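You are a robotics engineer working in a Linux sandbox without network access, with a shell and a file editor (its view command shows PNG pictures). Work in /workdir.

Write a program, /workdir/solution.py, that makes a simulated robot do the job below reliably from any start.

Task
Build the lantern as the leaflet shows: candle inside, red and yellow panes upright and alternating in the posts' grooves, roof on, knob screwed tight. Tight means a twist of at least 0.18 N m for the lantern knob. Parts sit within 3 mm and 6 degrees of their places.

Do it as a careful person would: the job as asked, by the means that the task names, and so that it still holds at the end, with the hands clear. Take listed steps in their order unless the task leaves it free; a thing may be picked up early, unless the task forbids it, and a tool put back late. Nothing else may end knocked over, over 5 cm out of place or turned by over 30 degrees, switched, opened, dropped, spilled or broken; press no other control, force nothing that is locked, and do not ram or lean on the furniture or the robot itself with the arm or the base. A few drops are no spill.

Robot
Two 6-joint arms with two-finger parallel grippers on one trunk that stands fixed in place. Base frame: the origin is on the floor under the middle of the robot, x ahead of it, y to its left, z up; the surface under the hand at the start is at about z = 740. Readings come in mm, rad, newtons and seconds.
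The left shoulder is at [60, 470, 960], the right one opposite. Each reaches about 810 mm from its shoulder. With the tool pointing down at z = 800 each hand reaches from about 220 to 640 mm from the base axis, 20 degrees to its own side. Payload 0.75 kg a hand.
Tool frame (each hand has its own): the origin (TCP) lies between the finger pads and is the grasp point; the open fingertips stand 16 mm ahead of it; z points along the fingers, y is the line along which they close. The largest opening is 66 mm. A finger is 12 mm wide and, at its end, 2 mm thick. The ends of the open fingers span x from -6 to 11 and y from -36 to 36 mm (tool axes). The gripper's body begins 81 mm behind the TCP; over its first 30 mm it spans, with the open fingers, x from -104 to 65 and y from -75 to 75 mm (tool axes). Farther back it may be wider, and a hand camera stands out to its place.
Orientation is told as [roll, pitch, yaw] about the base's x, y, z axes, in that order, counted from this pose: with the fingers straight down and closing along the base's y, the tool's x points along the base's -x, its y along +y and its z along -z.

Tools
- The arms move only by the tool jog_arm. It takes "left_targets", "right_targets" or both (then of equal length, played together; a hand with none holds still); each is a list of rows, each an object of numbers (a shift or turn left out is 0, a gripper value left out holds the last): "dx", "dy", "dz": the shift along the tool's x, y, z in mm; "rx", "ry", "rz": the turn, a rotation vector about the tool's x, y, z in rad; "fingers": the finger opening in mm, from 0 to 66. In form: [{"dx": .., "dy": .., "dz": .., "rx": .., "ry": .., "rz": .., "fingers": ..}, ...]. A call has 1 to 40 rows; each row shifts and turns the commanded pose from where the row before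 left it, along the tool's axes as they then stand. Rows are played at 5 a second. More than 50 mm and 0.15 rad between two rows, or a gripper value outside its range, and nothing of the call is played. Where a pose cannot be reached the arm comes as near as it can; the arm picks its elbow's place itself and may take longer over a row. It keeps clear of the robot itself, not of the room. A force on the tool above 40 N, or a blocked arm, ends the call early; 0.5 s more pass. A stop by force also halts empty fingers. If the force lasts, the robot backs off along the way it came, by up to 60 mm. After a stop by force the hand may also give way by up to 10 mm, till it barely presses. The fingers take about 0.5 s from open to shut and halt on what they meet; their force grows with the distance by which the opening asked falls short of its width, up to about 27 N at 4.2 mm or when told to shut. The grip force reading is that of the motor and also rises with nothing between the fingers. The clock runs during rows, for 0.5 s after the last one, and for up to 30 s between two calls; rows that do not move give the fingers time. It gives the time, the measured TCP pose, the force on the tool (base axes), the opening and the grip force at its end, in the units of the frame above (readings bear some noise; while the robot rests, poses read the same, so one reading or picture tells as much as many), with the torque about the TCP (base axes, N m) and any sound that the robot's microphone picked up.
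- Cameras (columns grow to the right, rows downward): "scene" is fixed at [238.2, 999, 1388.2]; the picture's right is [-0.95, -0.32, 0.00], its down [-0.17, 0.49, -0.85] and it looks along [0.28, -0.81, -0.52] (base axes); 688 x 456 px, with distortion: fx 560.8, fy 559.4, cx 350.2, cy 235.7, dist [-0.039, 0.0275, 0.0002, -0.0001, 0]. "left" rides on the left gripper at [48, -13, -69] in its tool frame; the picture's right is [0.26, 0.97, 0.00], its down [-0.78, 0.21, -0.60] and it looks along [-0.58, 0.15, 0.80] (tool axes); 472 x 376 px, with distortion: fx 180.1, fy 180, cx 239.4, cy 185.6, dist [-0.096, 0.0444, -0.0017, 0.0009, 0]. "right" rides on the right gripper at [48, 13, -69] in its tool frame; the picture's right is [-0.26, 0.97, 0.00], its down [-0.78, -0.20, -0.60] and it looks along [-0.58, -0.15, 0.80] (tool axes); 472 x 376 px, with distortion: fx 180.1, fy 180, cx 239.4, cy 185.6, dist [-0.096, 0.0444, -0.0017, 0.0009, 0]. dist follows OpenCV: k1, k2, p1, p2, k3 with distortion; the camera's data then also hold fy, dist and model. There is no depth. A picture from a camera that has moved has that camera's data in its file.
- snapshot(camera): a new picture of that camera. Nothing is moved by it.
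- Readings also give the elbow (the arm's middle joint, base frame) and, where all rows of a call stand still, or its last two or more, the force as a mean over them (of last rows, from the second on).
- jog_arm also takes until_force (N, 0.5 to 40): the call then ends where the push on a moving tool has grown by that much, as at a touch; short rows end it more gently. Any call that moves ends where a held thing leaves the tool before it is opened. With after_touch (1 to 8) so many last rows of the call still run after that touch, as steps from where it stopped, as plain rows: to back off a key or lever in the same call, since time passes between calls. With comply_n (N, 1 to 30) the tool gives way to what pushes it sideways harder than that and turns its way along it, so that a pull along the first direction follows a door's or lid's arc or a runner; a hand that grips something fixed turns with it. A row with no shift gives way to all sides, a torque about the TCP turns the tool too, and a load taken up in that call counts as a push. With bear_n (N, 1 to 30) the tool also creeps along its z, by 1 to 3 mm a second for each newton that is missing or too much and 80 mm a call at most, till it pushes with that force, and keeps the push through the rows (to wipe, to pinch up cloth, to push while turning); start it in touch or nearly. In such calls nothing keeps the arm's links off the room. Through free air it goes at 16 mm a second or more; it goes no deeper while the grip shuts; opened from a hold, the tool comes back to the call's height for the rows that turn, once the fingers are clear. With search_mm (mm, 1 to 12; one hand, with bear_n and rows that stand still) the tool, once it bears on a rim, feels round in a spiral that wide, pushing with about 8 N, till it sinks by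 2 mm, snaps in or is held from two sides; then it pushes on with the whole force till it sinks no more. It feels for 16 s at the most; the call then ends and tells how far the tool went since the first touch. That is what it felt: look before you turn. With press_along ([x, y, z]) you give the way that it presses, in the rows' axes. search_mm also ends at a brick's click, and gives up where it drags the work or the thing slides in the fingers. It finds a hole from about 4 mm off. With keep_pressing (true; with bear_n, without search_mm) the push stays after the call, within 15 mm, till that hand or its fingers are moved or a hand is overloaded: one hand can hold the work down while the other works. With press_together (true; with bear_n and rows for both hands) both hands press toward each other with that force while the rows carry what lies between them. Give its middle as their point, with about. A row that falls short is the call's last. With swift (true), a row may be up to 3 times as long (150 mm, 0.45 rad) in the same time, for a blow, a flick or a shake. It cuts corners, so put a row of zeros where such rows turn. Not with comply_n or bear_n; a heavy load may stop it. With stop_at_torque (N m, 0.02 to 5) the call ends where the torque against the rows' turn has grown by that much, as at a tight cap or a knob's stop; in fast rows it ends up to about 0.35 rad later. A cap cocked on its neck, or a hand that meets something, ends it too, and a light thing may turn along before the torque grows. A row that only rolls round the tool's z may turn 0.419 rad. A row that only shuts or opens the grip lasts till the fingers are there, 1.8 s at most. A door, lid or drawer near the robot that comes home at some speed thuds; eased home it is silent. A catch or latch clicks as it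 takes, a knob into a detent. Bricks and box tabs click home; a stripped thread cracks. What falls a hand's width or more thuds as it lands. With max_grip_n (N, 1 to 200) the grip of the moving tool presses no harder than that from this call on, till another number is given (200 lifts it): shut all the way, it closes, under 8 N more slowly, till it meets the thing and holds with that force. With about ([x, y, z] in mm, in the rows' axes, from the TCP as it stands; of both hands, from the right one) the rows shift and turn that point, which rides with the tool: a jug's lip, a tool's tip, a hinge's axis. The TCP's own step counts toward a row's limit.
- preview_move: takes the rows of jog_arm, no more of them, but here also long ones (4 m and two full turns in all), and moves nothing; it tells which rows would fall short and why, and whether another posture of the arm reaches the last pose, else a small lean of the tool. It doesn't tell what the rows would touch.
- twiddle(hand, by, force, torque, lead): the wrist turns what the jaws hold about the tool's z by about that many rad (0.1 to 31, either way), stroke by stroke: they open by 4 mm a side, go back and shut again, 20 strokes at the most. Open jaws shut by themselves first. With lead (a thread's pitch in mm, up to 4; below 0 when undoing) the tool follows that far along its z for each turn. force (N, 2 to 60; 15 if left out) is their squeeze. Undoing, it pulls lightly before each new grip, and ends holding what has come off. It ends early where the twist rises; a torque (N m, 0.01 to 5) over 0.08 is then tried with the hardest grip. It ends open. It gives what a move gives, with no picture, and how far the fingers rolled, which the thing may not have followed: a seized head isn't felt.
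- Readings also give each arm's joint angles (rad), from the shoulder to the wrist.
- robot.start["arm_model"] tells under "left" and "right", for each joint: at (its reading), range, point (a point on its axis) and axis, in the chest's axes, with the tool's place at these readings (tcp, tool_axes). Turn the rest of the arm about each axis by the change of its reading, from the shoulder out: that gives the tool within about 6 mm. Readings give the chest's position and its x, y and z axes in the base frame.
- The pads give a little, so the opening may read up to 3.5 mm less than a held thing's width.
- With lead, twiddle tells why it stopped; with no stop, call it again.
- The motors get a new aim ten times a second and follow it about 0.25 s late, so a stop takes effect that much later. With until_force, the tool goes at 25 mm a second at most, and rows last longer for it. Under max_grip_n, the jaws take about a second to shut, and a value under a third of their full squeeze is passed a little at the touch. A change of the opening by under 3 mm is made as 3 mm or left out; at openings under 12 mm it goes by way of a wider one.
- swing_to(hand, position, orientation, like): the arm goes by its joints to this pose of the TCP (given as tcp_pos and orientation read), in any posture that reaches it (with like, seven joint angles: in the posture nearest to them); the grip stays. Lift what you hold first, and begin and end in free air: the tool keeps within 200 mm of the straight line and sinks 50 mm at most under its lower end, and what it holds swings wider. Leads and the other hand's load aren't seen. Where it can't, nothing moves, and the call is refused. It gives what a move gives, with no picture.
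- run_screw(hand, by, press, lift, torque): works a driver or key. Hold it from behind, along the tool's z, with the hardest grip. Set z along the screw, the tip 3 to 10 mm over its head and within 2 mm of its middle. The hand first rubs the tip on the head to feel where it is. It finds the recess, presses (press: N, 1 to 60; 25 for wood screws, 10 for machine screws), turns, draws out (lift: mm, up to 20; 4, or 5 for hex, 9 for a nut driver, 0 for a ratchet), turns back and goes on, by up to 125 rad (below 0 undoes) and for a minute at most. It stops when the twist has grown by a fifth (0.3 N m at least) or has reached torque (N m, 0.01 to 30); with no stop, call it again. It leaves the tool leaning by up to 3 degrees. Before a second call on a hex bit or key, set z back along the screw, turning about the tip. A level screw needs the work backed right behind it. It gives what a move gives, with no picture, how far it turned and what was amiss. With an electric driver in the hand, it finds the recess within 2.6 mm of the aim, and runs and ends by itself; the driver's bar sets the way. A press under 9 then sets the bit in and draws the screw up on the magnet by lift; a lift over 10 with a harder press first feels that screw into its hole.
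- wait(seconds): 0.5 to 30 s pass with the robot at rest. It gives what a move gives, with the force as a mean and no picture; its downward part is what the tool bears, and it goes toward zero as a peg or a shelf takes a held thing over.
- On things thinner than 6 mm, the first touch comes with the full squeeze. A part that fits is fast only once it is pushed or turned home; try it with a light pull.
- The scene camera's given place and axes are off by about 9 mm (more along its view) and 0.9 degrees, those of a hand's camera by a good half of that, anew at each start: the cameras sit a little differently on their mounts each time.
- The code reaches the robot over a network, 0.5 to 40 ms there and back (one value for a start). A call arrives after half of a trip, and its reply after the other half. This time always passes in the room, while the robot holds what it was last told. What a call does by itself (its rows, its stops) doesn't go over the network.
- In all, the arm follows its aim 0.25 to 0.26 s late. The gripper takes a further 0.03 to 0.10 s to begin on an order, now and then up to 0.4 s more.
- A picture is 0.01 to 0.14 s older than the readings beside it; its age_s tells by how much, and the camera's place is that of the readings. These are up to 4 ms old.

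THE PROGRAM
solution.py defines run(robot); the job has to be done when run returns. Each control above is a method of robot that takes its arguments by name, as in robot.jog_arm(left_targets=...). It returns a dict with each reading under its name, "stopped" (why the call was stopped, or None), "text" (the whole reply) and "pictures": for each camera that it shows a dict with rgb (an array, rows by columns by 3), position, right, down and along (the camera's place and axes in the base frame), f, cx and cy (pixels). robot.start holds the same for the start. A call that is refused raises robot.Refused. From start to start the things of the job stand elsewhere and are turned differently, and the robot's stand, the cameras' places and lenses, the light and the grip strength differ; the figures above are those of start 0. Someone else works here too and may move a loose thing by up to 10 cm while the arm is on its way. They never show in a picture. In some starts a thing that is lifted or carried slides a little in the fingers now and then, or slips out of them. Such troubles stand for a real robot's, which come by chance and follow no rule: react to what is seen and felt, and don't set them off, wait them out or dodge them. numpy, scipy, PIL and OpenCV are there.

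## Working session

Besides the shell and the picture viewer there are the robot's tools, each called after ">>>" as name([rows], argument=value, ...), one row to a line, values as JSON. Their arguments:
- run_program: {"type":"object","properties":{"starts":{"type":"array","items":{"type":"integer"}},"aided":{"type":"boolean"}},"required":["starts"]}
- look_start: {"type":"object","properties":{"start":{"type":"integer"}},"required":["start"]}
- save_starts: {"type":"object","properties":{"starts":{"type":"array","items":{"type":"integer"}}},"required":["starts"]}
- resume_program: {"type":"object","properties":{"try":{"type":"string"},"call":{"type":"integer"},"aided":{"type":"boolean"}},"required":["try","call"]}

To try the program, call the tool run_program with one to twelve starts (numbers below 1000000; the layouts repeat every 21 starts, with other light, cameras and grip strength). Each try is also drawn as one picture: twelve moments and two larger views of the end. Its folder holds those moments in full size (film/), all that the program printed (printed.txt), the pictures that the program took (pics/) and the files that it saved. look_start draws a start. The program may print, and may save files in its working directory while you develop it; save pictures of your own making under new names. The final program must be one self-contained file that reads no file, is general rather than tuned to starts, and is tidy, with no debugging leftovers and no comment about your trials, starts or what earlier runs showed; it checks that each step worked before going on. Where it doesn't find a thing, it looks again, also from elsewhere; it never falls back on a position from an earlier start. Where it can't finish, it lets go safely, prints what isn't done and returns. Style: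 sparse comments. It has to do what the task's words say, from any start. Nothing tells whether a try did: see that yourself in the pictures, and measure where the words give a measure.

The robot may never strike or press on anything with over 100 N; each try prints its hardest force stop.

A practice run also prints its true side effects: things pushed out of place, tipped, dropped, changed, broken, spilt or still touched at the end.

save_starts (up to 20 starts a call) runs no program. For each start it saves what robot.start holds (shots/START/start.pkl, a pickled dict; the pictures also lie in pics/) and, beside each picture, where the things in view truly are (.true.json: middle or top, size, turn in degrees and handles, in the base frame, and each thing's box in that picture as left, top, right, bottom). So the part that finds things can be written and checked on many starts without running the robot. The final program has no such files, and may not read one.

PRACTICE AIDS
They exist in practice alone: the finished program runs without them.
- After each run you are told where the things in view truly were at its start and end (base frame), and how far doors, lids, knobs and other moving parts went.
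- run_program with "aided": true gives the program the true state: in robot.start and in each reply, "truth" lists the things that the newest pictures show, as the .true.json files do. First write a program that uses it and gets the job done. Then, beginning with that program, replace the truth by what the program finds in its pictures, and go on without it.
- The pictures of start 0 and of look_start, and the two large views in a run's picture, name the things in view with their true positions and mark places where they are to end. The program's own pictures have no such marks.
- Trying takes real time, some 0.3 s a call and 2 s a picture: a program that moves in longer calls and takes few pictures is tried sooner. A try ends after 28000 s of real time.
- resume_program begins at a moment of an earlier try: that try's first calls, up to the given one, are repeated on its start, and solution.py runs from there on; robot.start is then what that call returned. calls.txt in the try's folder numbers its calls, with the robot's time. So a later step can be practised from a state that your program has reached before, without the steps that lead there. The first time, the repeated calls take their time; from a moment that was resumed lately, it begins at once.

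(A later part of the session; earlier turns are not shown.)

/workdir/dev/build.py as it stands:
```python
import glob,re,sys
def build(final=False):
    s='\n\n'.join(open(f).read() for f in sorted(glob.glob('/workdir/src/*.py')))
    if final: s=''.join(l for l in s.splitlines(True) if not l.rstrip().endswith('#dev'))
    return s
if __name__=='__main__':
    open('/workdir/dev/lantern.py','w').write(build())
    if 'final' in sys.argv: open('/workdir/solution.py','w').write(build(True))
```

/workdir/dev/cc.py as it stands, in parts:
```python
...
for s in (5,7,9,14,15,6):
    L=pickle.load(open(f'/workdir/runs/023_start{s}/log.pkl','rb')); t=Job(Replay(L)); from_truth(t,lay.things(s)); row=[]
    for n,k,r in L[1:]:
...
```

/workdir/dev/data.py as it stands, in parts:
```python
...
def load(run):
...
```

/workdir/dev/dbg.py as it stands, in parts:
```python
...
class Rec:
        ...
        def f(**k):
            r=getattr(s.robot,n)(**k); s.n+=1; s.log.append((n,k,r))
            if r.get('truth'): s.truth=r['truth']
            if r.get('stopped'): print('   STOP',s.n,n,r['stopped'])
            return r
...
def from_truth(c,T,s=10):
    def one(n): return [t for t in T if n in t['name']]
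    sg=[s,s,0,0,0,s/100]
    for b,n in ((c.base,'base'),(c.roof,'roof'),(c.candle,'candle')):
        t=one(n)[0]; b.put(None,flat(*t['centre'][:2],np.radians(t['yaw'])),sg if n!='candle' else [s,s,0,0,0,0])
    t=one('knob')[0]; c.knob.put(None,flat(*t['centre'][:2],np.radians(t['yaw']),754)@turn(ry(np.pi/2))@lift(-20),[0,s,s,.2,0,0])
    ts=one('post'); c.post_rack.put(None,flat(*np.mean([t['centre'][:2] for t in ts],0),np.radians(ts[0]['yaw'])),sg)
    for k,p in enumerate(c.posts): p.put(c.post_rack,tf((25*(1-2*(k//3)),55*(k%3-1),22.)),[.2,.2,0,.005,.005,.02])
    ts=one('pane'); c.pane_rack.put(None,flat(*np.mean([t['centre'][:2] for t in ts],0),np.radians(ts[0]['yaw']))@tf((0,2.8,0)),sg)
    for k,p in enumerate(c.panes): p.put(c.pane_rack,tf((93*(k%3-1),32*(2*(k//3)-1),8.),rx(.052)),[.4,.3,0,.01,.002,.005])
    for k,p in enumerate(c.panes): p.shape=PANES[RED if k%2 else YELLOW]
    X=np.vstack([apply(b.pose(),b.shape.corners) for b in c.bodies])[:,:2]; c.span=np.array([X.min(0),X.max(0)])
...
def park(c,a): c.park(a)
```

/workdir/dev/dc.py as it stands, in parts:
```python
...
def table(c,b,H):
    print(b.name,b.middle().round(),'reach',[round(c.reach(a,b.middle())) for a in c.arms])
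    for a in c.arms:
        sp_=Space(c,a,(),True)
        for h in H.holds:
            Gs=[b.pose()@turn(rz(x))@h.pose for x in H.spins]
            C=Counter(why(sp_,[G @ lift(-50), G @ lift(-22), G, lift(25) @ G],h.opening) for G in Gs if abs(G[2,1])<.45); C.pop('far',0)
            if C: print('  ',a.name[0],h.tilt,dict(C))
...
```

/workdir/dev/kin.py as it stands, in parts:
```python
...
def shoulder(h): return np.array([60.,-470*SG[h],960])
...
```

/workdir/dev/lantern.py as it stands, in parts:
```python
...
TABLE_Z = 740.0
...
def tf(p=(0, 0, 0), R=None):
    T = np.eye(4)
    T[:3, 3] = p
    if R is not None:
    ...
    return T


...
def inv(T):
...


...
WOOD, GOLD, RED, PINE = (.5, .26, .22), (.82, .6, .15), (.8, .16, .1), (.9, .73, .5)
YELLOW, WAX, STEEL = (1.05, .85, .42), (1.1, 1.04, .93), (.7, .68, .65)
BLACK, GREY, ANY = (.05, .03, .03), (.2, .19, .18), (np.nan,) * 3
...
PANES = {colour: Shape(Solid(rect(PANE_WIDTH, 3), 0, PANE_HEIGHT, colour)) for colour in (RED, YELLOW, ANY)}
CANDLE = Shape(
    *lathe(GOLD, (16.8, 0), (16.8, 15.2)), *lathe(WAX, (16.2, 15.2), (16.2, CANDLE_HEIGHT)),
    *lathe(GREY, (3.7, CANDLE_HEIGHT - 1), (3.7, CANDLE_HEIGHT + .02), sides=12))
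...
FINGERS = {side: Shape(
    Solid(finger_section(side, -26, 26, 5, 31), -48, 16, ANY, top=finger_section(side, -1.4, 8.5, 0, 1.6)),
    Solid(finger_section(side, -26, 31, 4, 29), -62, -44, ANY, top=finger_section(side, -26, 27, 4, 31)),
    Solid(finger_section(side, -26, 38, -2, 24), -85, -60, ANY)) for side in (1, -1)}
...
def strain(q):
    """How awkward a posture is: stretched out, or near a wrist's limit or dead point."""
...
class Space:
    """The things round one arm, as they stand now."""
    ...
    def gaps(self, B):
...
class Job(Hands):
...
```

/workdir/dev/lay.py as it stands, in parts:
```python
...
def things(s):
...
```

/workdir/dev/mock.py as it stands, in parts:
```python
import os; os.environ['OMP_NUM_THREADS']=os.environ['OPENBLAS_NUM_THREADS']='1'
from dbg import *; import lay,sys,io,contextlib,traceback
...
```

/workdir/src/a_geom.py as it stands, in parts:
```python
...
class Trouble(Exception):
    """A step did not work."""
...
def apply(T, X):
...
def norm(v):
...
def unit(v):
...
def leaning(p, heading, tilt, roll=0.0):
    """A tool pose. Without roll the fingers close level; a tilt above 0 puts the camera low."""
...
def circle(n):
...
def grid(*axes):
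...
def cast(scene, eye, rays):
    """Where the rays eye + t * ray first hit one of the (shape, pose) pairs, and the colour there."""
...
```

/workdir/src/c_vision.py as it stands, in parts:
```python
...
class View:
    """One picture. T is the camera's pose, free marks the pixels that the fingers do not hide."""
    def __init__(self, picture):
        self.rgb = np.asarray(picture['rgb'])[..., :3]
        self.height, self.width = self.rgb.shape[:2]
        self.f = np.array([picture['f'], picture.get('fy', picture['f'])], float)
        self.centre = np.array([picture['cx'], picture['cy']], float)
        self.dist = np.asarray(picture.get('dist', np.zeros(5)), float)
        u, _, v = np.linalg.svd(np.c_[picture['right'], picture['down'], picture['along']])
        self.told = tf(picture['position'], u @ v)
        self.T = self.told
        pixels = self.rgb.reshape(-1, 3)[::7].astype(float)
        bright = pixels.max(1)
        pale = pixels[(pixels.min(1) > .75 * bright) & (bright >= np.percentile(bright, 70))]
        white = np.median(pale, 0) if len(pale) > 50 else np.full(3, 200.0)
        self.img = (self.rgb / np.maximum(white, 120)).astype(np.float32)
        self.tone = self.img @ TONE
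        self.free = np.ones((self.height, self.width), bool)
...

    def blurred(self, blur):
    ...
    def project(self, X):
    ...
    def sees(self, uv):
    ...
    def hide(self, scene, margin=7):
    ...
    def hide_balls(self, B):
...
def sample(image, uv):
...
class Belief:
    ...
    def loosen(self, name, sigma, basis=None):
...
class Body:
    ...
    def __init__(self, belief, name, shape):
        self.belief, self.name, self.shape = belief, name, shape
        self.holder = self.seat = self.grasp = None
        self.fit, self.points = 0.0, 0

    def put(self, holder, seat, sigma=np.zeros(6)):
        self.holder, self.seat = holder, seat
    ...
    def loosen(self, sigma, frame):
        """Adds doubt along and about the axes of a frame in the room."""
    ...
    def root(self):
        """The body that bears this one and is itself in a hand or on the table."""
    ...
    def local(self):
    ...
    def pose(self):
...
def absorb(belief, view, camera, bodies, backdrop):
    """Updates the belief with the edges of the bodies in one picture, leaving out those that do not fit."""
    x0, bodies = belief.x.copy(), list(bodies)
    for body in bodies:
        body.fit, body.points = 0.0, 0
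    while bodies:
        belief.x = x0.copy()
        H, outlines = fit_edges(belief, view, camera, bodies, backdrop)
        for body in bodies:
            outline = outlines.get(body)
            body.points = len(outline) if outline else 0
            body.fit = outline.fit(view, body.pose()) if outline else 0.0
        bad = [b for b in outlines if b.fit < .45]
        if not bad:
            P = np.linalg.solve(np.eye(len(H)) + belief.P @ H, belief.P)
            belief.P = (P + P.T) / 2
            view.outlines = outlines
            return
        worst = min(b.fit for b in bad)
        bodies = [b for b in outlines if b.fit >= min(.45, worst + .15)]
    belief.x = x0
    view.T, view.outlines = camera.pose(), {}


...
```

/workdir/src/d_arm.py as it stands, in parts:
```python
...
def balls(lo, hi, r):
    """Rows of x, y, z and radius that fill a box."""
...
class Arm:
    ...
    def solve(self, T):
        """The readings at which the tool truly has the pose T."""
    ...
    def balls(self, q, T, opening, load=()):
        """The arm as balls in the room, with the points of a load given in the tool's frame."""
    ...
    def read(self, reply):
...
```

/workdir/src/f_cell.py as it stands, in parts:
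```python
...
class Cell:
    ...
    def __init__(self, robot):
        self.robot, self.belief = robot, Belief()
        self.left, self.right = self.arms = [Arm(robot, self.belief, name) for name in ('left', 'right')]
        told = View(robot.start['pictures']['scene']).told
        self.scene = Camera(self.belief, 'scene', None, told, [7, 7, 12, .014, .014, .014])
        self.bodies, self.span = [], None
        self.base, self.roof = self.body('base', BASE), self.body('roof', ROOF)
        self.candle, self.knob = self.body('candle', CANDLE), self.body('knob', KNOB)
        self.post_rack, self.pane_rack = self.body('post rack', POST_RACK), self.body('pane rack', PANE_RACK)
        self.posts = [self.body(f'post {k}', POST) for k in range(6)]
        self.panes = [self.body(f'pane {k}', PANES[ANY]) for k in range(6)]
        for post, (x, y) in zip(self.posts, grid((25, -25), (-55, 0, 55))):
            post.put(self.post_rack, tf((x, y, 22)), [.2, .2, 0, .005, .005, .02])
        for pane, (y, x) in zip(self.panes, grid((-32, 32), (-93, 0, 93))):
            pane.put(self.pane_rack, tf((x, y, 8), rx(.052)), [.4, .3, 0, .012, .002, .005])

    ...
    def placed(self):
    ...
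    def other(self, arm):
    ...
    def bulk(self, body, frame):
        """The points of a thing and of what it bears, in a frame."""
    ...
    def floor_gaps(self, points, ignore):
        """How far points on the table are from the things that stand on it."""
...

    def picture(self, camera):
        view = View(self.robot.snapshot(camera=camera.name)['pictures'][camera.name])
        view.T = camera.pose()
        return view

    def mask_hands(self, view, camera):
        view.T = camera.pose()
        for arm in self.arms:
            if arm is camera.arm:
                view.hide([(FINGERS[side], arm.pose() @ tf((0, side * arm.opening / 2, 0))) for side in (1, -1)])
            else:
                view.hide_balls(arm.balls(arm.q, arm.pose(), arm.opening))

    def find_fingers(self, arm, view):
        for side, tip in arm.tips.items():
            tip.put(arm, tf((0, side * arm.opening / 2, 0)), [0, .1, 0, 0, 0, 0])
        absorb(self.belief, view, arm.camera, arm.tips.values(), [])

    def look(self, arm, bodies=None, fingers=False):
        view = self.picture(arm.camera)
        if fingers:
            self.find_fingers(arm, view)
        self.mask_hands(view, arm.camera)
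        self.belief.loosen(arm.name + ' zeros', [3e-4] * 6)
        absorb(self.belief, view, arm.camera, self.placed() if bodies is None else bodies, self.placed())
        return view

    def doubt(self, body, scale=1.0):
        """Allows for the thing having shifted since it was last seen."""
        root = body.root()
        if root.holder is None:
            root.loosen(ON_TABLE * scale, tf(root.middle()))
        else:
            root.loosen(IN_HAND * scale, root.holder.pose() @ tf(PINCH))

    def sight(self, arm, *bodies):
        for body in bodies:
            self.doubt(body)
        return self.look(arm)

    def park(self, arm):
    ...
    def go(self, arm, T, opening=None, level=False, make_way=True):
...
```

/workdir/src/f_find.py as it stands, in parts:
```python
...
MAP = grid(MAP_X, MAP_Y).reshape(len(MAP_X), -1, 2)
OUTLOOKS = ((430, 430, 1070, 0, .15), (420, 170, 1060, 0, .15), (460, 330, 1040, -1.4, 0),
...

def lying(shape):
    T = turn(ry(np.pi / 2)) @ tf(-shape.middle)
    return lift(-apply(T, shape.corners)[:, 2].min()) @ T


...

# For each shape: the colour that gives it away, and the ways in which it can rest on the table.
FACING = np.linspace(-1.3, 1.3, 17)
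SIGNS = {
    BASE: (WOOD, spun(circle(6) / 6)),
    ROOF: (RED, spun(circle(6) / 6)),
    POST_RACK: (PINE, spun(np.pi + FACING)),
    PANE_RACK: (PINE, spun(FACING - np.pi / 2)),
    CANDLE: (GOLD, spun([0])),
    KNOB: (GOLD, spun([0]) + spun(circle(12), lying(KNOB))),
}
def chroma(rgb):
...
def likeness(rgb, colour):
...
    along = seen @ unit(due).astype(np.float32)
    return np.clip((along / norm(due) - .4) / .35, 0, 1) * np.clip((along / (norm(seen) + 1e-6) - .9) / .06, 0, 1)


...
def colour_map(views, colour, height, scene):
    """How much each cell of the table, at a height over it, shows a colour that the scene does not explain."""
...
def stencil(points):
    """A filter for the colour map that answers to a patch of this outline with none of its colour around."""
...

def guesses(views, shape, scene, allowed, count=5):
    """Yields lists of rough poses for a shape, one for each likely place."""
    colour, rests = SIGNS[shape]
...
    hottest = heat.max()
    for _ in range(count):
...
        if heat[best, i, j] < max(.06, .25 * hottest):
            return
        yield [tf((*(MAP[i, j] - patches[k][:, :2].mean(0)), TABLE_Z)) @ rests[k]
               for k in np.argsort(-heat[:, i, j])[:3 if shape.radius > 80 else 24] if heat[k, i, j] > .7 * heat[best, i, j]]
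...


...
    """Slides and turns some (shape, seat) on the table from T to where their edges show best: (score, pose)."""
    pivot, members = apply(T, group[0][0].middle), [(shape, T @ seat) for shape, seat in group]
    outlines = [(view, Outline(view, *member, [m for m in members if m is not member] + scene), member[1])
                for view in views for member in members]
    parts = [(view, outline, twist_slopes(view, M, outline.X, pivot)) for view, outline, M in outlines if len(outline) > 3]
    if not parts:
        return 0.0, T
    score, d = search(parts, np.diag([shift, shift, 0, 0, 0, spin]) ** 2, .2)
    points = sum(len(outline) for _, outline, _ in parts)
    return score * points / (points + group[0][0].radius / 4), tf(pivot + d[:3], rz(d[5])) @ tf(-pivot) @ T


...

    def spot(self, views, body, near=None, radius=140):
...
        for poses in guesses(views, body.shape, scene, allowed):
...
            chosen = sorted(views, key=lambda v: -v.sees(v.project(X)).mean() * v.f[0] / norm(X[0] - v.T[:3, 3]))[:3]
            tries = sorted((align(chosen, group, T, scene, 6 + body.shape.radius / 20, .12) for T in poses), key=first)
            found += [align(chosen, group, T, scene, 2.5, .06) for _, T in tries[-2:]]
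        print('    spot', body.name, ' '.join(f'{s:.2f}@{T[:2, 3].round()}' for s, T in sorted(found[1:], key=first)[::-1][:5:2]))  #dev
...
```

View /workdir/tmp/m.png

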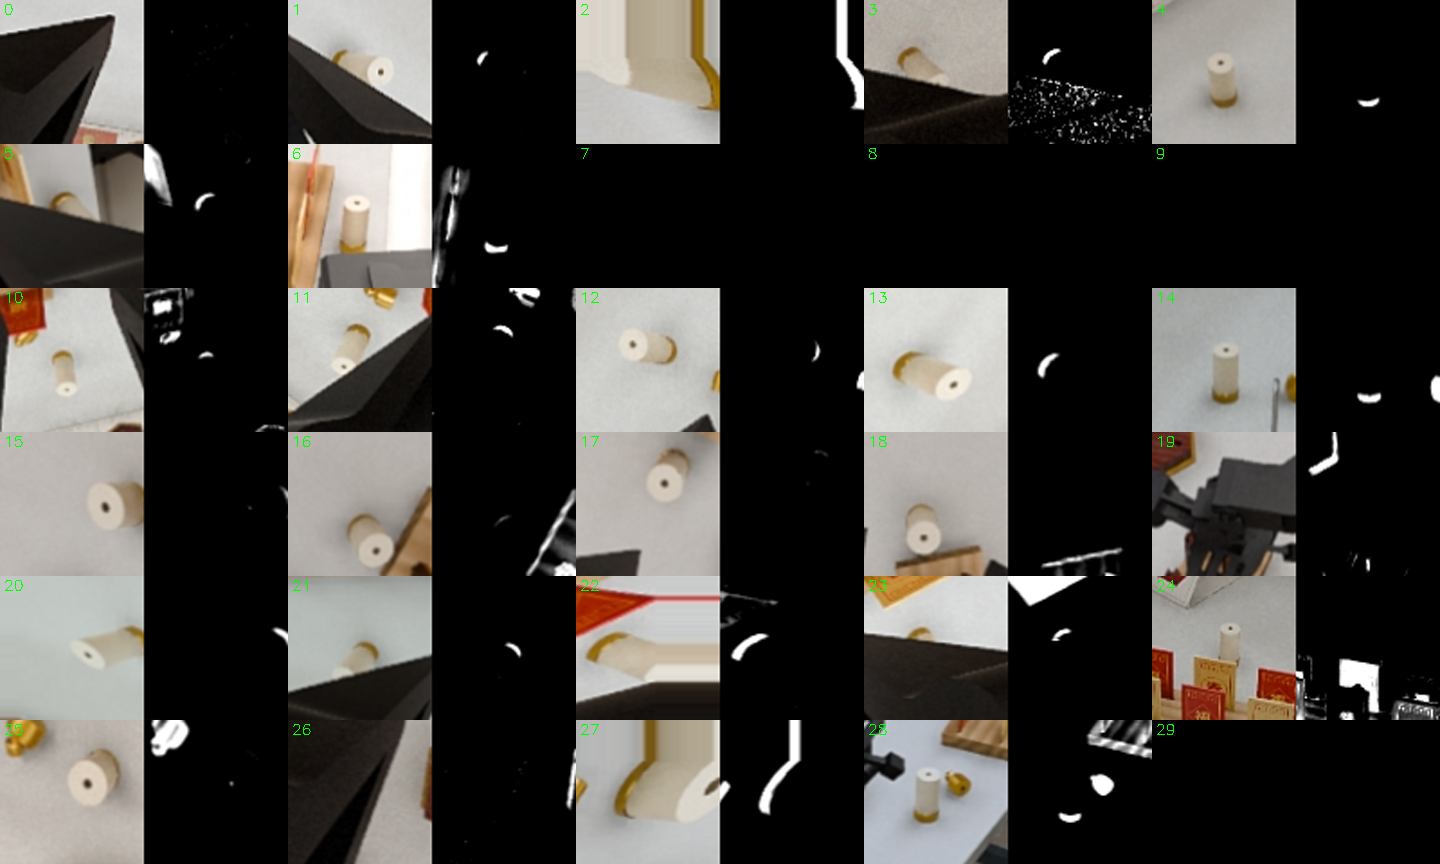

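```bash
cd /workdir && python3 - <<'E'
p='src/f_find.py'; s=open(p).read()
a=s.index('OUTLOOKS = '); b=s.index('def lying(')
s=s[:a]+'''OUTLOOKS = ((400, 430, 1070, 0, .1), (380, 170, 1060, 0, 0), (490, 140, 1040, -.5, .3), (460, 330, 1040, -1.4, 0),
            (570, 300, 1030, -2.7, -.5), (440, 230, 1030, 1.1, 0))
GLANCES = np.array([leaning((0, 0, 0), heading, tilt) @ tf((15, side, -distance)) for heading, tilt, side, distance
                    in grid(circle(12), (0, -.35, .35, -.7, .7, -1, 1), (0, -110, 110), (190, 250, 330))])


class Lost(Trouble):
    """A thing is not where it was."""

    def __init__(self, body):
        super().__init__(f'the {body.name} is not where it was')
        body.missing = True


'''+s[b:]
s=s.replace("the colour that gives it away","the colours that give it away")
for n in ('WOOD','RED','PINE'): s=s.replace(f": ({n}, spun",f": ([{n}], spun")
s=s.replace("CANDLE: (GOLD, spun","CANDLE: ([GOLD, GREY], spun").replace("KNOB: (GOLD, spun","KNOB: ([GOLD], spun")
s=s.replace('''    seen, due = chroma(rgb), chroma(colour)
''','''    if colour == GREY:
        return np.clip((.85 - rgb.max(-1)) / .3, 0, 1)
    seen, due = chroma(rgb), chroma(colour)
''')
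a=s.index('def guesses('); b=s.index('def align(')
s=s[:a]+'''def guesses(views, shape, colour, scene, allowed):
    """Yields (strength, rough poses) for each place at which the colour hints at the shape."""
    rests = SIGNS[shape][1]
    corners = np.vstack([solid.corners for solid in shape.solids if solid.colour == colour])
    patches = [apply(rest, corners) for rest in rests]
    colours = colour_map(views, colour, patches[0][:, 2].mean(), scene)
    heat = np.array([cv2.filter2D(colours, -1, stencil(patch[:, :2] - patch[:, :2].mean(0)), borderType=cv2.BORDER_CONSTANT)
                     for patch in patches]) * allowed
    least = max(.25 * heat.max(), .15) if shape.radius > 80 else .04
    for _ in range(3 if shape.radius > 80 else 8):
        best, i, j = np.unravel_index(heat.argmax(), heat.shape)
        here = heat[:, i, j].copy()
        if here[best] < least:
            return
        yield here[best], [tf((*(MAP[i, j] - patches[k][:, :2].mean(0)), TABLE_Z)) @ rests[k]
                           for k in np.argsort(-here)[:3 if shape.radius > 80 else 24] if here[k] > .6 * here[best]]
        heat[:, norm(MAP - MAP[i, j]) < max(.4 * shape.radius, 24)] = 0


'''+s[b:]
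s=s.replace('''def align(views, group, T, scene, shift, spin):''','''def align(views, group, T, scene, shift, spin, lean):''')
s=s.replace("np.diag([shift, shift, 0, 0, 0, spin]) ** 2, .2)","np.diag([shift, shift, 150 * lean, lean, lean, spin]) ** 2, .4 if lean else .2)")
a=s.index('class Lookout(Cell):')
s=s[:a]+'''class Lookout(Cell):
    def scene_without(self, body):
        return [(b.shape, b.pose()) for b in self.placed() if body not in (b, b.root())]

    def spot(self, views, body, near=None, radius=150, shunned=(), lean=0.0):
        """The (score, pose) at which a thing, with all that it bears, shows best on the table."""
        group = [(body.shape, np.eye(4))] + [(b.shape, b.local()) for b in self.bodies if b.holder is body]
        scene, found = self.scene_without(body), [(0.0, None)]
        allowed = np.minimum(*(norm(MAP - arm.shoulder[:2]) for arm in self.arms)) < 830
        allowed &= self.floor_gaps(MAP, [body]) > 0
        for place in shunned:
            allowed &= norm(MAP - place[:2]) > 25
        if near is not None:
            allowed &= norm(MAP - near[:2]) < radius
        for colour in SIGNS[body.shape][0]:
            for strength, poses in guesses(views, body.shape, colour, scene, allowed):
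                X = apply(poses[0], body.shape.points)
                best = sorted(views, key=lambda v: -v.sees(v.project(X)).mean() * v.f[0] / norm(X[0] - v.T[:3, 3]))[:3]
                tries = sorted((align(best, group, T, scene, 5 + body.shape.radius / 20, .12, lean) for T in poses), key=first)
                score, T = max((align(best, group, T, scene, 2.5, .06, lean) for _, T in tries[-2:]), key=first)
                found.append((score * (1 if body.shape is CANDLE else min(strength / .5, 1) ** .5), T))
        print('    spot', body.name, ' '.join(f'{s:.2f}@{T[:2, 3].round()}' for s, T in sorted(found[1:], key=first)[::-1][:3]))  #dev
        return max(found, key=first)

    def pin(self, view, body, T, shift):
        """Takes T for the place of a thing if the picture bears it out."""
        body.put(None, T)
        body.loosen([shift, shift, 0, 0, 0, .08], tf(body.middle()))
        self.take_in(view, [b for b in self.placed() if b is body or b.holder is body is not self.pane_rack])
        body.missing = not body.seen(.5)
        return not body.missing

    def glance(self, point, body=None):
        """Looks at a point from a place where nothing is in the way; each call for it takes another one."""
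        options = []
        for arm in self.arms:
            poses = tf(point) @ GLANCES
            postures = arm.solve(poses)
            costs = (strain(postures) + norm(GLANCES[:, :3, 3]) / 100 + np.abs(postures - arm.q).max(1) / 3
                     + 3 * (self.held(arm) is not None) + np.where(poses[:, 2, 3] < TABLE_Z + 220, np.inf, 0))
            for place in self.tried:
                costs += 3 * (norm(poses[:, :3, 3] - place) < 90)
            options += [(costs[k], arm, poses[k], postures[k]) for k in np.flatnonzero(costs < np.inf)]
        spaces, best = {arm: Space(self, arm, alone=True) for arm in self.arms}, (np.inf,)
        targets = point + grid(*[(-15, 15)] * 2, (0,))
        for cost, arm, T, q in sorted(options, key=first):
            if cost >= best[0]:
                break
            held, move = self.held(arm), T @ inv(arm.pose())
            if spaces[arm].gaps(arm.balls(q, T, arm.opening, self.bulk(held, arm.pose()))).min() > 20:
                scene = [(b.shape, move @ b.pose() if b.root() is held else b.pose())
                         for b in self.placed() if body not in (b, b.root())]
                eye = apply(move, arm.camera.pose()[:3, 3])
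                best = min(best, (cost + 6 * (cast(scene, eye, targets - eye)[0] < .97).mean(), arm, T), key=first)
        if best[0] == np.inf:
            return self.look_around()
        _, arm, T = best
        self.tried.append(T[:3, 3])
        self.go(arm, T, None if self.held(arm) else 50, level=self.held(arm) in (self.base, self.roof))
        return self.look(arm, [b for b in self.placed() if body not in (b, b.root())])

    def find(self, body, views=()):
        """Looks for a thing on the table, from more and more places, and checks each find from close by."""
        near = None if body.seat is None else body.middle()
        places = grid((380, 520, 660), np.arange(-540, 700, 200), (TABLE_Z,))
        if near is not None:
            near[2] = TABLE_Z
            places = [near, near, *sorted(places, key=lambda place: norm(place - near))[:8]]
        views, shunned, self.tried = list(views), [], []
        for place in [None] * 3 * bool(views) + list(places):
            if place is not None:
                views.append(self.glance(place, body))
            score, T = self.spot(views, body, shunned=shunned)
            if score > .3:
                middle = apply(T, body.shape.middle)
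                body.put(None, T)
                self.tried = []
                view = self.glance(middle, body)
                score, T = self.spot([view], body, middle, 50)
                if score > .42 and self.pin(view, body, T, 3):
                    return
                shunned.append(middle)
        raise Trouble(f'the {body.name} cannot be found')

    def tell_colours(self, views):
        """The three reddest panes are the red ones."""
        def redness(pane):
            X, seen = apply(pane.pose(), grid((-22, 0, 22), (0,), (30, 60, 95))), []
            for view in views:
                eye, uv = view.T[:3, 3], view.project(X)
                clear = view.sees(uv) & (cast([(p.shape, p.pose()) for p in self.panes if p is not pane], eye, X - eye)[0] > 9)
                rgb = sample(view.img, uv)[:, None].reshape(-1, 3)[clear & (np.abs(unit(X - eye) @ pane.pose()[:3, 1]) > .3)]
                seen += list(1 - rgb[:, 1] / np.maximum(rgb[:, 0], .05))
            return np.median(seen) if seen else .4

        print('    redness', np.round([redness(p) for p in self.panes], 2))  #dev
        for k, pane in enumerate(sorted(self.panes, key=redness)):
            pane.shape = PANES[YELLOW if k < 3 else RED]

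    def outlooks(self):
        views = []
        for arm in self.arms:
            self.park(self.other(arm))
            for x, y, z, heading, tilt in OUTLOOKS:
                self.go(arm, leaning((x, arm.side * y, z), arm.side * heading, tilt), 36)
                views.append(self.look(arm, [], fingers=True))
        self.park(self.right)
        return views + [self.look_around([])]

    def survey(self):
        """Finds all things, and with them the errors of the arms and cameras."""
        views, large = self.outlooks(), [self.base, self.post_rack, self.roof, self.pane_rack]
        for body in large:
            for view in views:
                self.take_in(view, [])
            finds = sorted(((*self.spot([view], body, lean=.03), view) for view in views[:-1]), key=first)[::-1]
            if not any(self.pin(view, body, T, 30) for score, T, view in finds[:3] if score > .3):
                body.seat = None
        counts = dict.fromkeys(large, 0)
        for view in sorted(views, key=lambda view: -len(view.outlines)):
            self.take_in(view, [b for b in self.placed() if b not in self.panes])
            for body in large:
                counts[body] += body.seen(.5, 30)
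        print('    counts', list(counts.values()))  #dev
        for body in large:
            if counts[body] < 2:
                body.seat = None
        for body in [*large, self.knob, self.candle]:
            if body.seat is None:
                self.find(body, views)
        self.tell_colours(views)
        X = np.vstack([apply(b.pose(), b.shape.corners) for b in self.bodies])[:, :2]
        self.span = np.array([X.min(0), X.max(0)])
'''
open(p,'w').write(s)

p='src/f_cell.py'; s=open(p).read()
a=s.index('    def picture(self'); b=s.index('    def doubt(')
s=s[:a]+'''    def picture(self, camera):
        view = View(self.robot.snapshot(camera=camera.name)['pictures'][camera.name])
        view.camera, view.reading, view.T = camera, camera.arm and camera.arm.reply, camera.pose()
        return view

    def mask_hands(self, view):
        for arm in self.arms:
            if arm is view.camera.arm:
                view.hide([(FINGERS[side], arm.pose() @ tf((0, side * arm.opening / 2, 0))) for side in (1, -1)])
            else:
                view.hide_balls(arm.balls(arm.q, arm.pose(), arm.opening))

    def find_fingers(self, arm, view):
        for side, tip in arm.tips.items():
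            tip.put(arm, tf((0, side * arm.opening / 2, 0)), [0, .1, 0, 0, 0, 0])
        absorb(self.belief, view, arm.camera, arm.tips.values(), [])

    def take_in(self, view, bodies=None):
        """Learns from a picture, which may be an earlier one."""
        arm = view.camera.arm
        now = arm and arm.reply
        if view.reading is not now:
            arm.read(view.reading)
        absorb(self.belief, view, view.camera, self.placed() if bodies is None else bodies, self.placed())
        if view.reading is not now:
            arm.read(now)
        return view

    def look(self, arm, bodies=None, fingers=False):
        view = self.picture(arm.camera)
        if fingers:
            self.find_fingers(arm, view)
        self.mask_hands(view)
        self.belief.loosen(arm.name + ' zeros', [3e-4] * 6)
        return self.take_in(view, bodies)

    def look_around(self, bodies=None):
        view = self.picture(self.scene)
        self.mask_hands(view)
        return self.take_in(view, bodies)

'''+s[b:]
s=s.replace("self.bodies, self.span = [], None","self.bodies, self.span, self.tried = [], None, []")
open(p,'w').write(s)
p='src/c_vision.py'; s=open(p).read()
s=s.replace("self.fit, self.points = 0.0, 0\n\n    def put","self.fit, self.points, self.missing = 0.0, 0, False\n\n    def put")
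s=s.replace("        self.blurs, self.outlines = {}, {}\n","        self.blurs, self.outlines, self.camera, self.reading = {}, {}, None, None\n")
s=s.replace('''    belief.x = x0
    view.T, view.outlines = camera.pose(), {}
''','''    belief.x = x0
    view.T = camera.pose()
''')
open(p,'w').write(s)
E
python3 dev/build.py; cat > dev/sv.py <<'E'
import os; os.environ['OMP_NUM_THREADS']=os.environ['OPENBLAS_NUM_THREADS']='1'
from dbg import *; import lay,sys,io,contextlib
class Replay:
    Refused=Exception
    def __init__(s,L): s.start=L[0][2]
    def snapshot(s,camera): return s.now
def one(s):
    L=pickle.load(open(f'/workdir/runs/023_start{s}/log.pkl','rb')); rb=Replay(L); c=Job(rb); t=Job(rb); from_truth(t,lay.things(s))
    def outlooks():
        V=[]
        for n,k,r in L[1:]:
            if n!='snapshot':
                for x in c.arms: x.read(r)
                continue
            rb.now=r
            V.append(c.look_around([]) if k['camera']=='scene' else c.look(c.left if k['camera']=='left' else c.right,[],fingers=True))
        return V
    def find(body,views):
        sc,T=c.spot(views,body); body.put(None,T)
    c.outlooks=outlooks; c.find=find; o=io.StringIO(); t0=time.time()
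    with contextlib.redirect_stdout(o): c.survey()
    D=np.array([getattr(c,n).middle()-getattr(t,n).middle() for n in ('base','roof','post_rack','pane_rack','candle','knob')])[:,:2]
    ky=np.degrees(np.arccos(c.knob.pose()[:3,2]@t.knob.pose()[:3,2]))
    return f"{s} cpu{time.time()-t0:.0f} err {norm(D-np.median(D,0)).round()} knob{ky:.0f} col{[p.shape for p in c.panes]==[p.shape for p in t.panes]} "+' '.join(re.sub(r'@\[.*?\]','',l).strip() for l in o.getvalue().splitlines()[-4:])
import re
if __name__=='__main__':
    from multiprocessing import Pool
    with Pool(2) as p: print('\n'.join(p.map(one,[int(a) for a in sys.argv[1:]] or [0,2,3,5,6,7,9,12,14,15],1)))
E
cd dev && python3 sv.py 2>&1 | tail -12
```

```text
0 cpu19 err [0. 1. 0. 4. 8. 3.] knob3 colTrue counts [8, 5, 5, np.int64(6)] spot knob 0.90 0.55 0.55 spot candle 0.43 0.23 0.23 redness [0.34 0.68 0.31 0.51 0.4  0.5 ]
2 cpu22 err [  1.   3.   2.   1. 599.   5.] knob1 colFalse spot post rack 0.71 0.27 0.25 spot knob 0.74 0.47 0.41 spot candle 0.36 0.32 0.27 redness [0.31 0.4  0.4  0.62 0.32 0.69]
3 cpu17 err [1. 1. 2. 2. 6. 6.] knob0 colTrue counts [8, 5, 6, 6] spot knob 0.90 0.77 0.70 spot candle 0.59 0.50 0.36 redness [0.28 0.72 0.31 0.67 0.16 0.63]
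5 cpu17 err [ 1.  1.  1. 10.  2.  1.] knob0 colTrue counts [9, 6, 6, 8] spot knob 0.84 0.64 0.64 spot candle 0.54 0.26 0.23 redness [0.23 0.59 0.23 0.71 0.34 0.64]
6 cpu18 err [  8.   3.   5.   3. 800.  12.] knob90 colTrue counts [np.int64(7), np.int64(4), np.int64(3), 7] spot knob 0.47 0.33 0.32 spot candle 0.29 0.28 0.24 redness [0.3  0.69 0.32 0.7  0.22 0.72]
7 cpu17 err [ 2.  2.  4.  2. 59.  6.] knob2 colTrue counts [9, 6, 8, 7] spot knob 0.83 0.69 0.38 spot candle 0.36 0.35 0.26 redness [0.31 0.7  0.35 0.4  0.19 0.57]
9 cpu19 err [   2.    1.    1.    3. 1086.    2.] knob2 colTrue counts [8, 7, 7, 8] spot knob 0.65 0.45 0.12 spot candle 0.21 0.21 0.21 redness [0.26 0.54 0.19 0.65 0.33 0.64]
12 cpu20 err [4. 2. 3. 5. 8. 6.] knob5 colTrue counts [np.int64(8), 5, 5, np.int64(7)] spot knob 0.80 0.66 0.64 spot candle 0.51 0.18 0.17 redness [0.23 0.56 0.23 0.61 0.3  0.62]
14 cpu19 err [  1.   3.   2.   1. 739.  11.] knob90 colTrue counts [8, 5, 5, 8] spot knob 0.63 0.42 0.30 spot candle 0.40 0.22 0.21 redness [0.27 0.71 0.31 0.4  0.2  0.54]
15 cpu21 err [  0.   3.   3.   0. 405.   2.] knob0 colTrue counts [np.int64(6), np.int64(5), 7, np.int64(8)] spot knob 0.79 0.54 0.36 spot candle 0.49 0.44 0.23 redness [0.27 0.69 0.25 0.6  0.33 0.66]
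```

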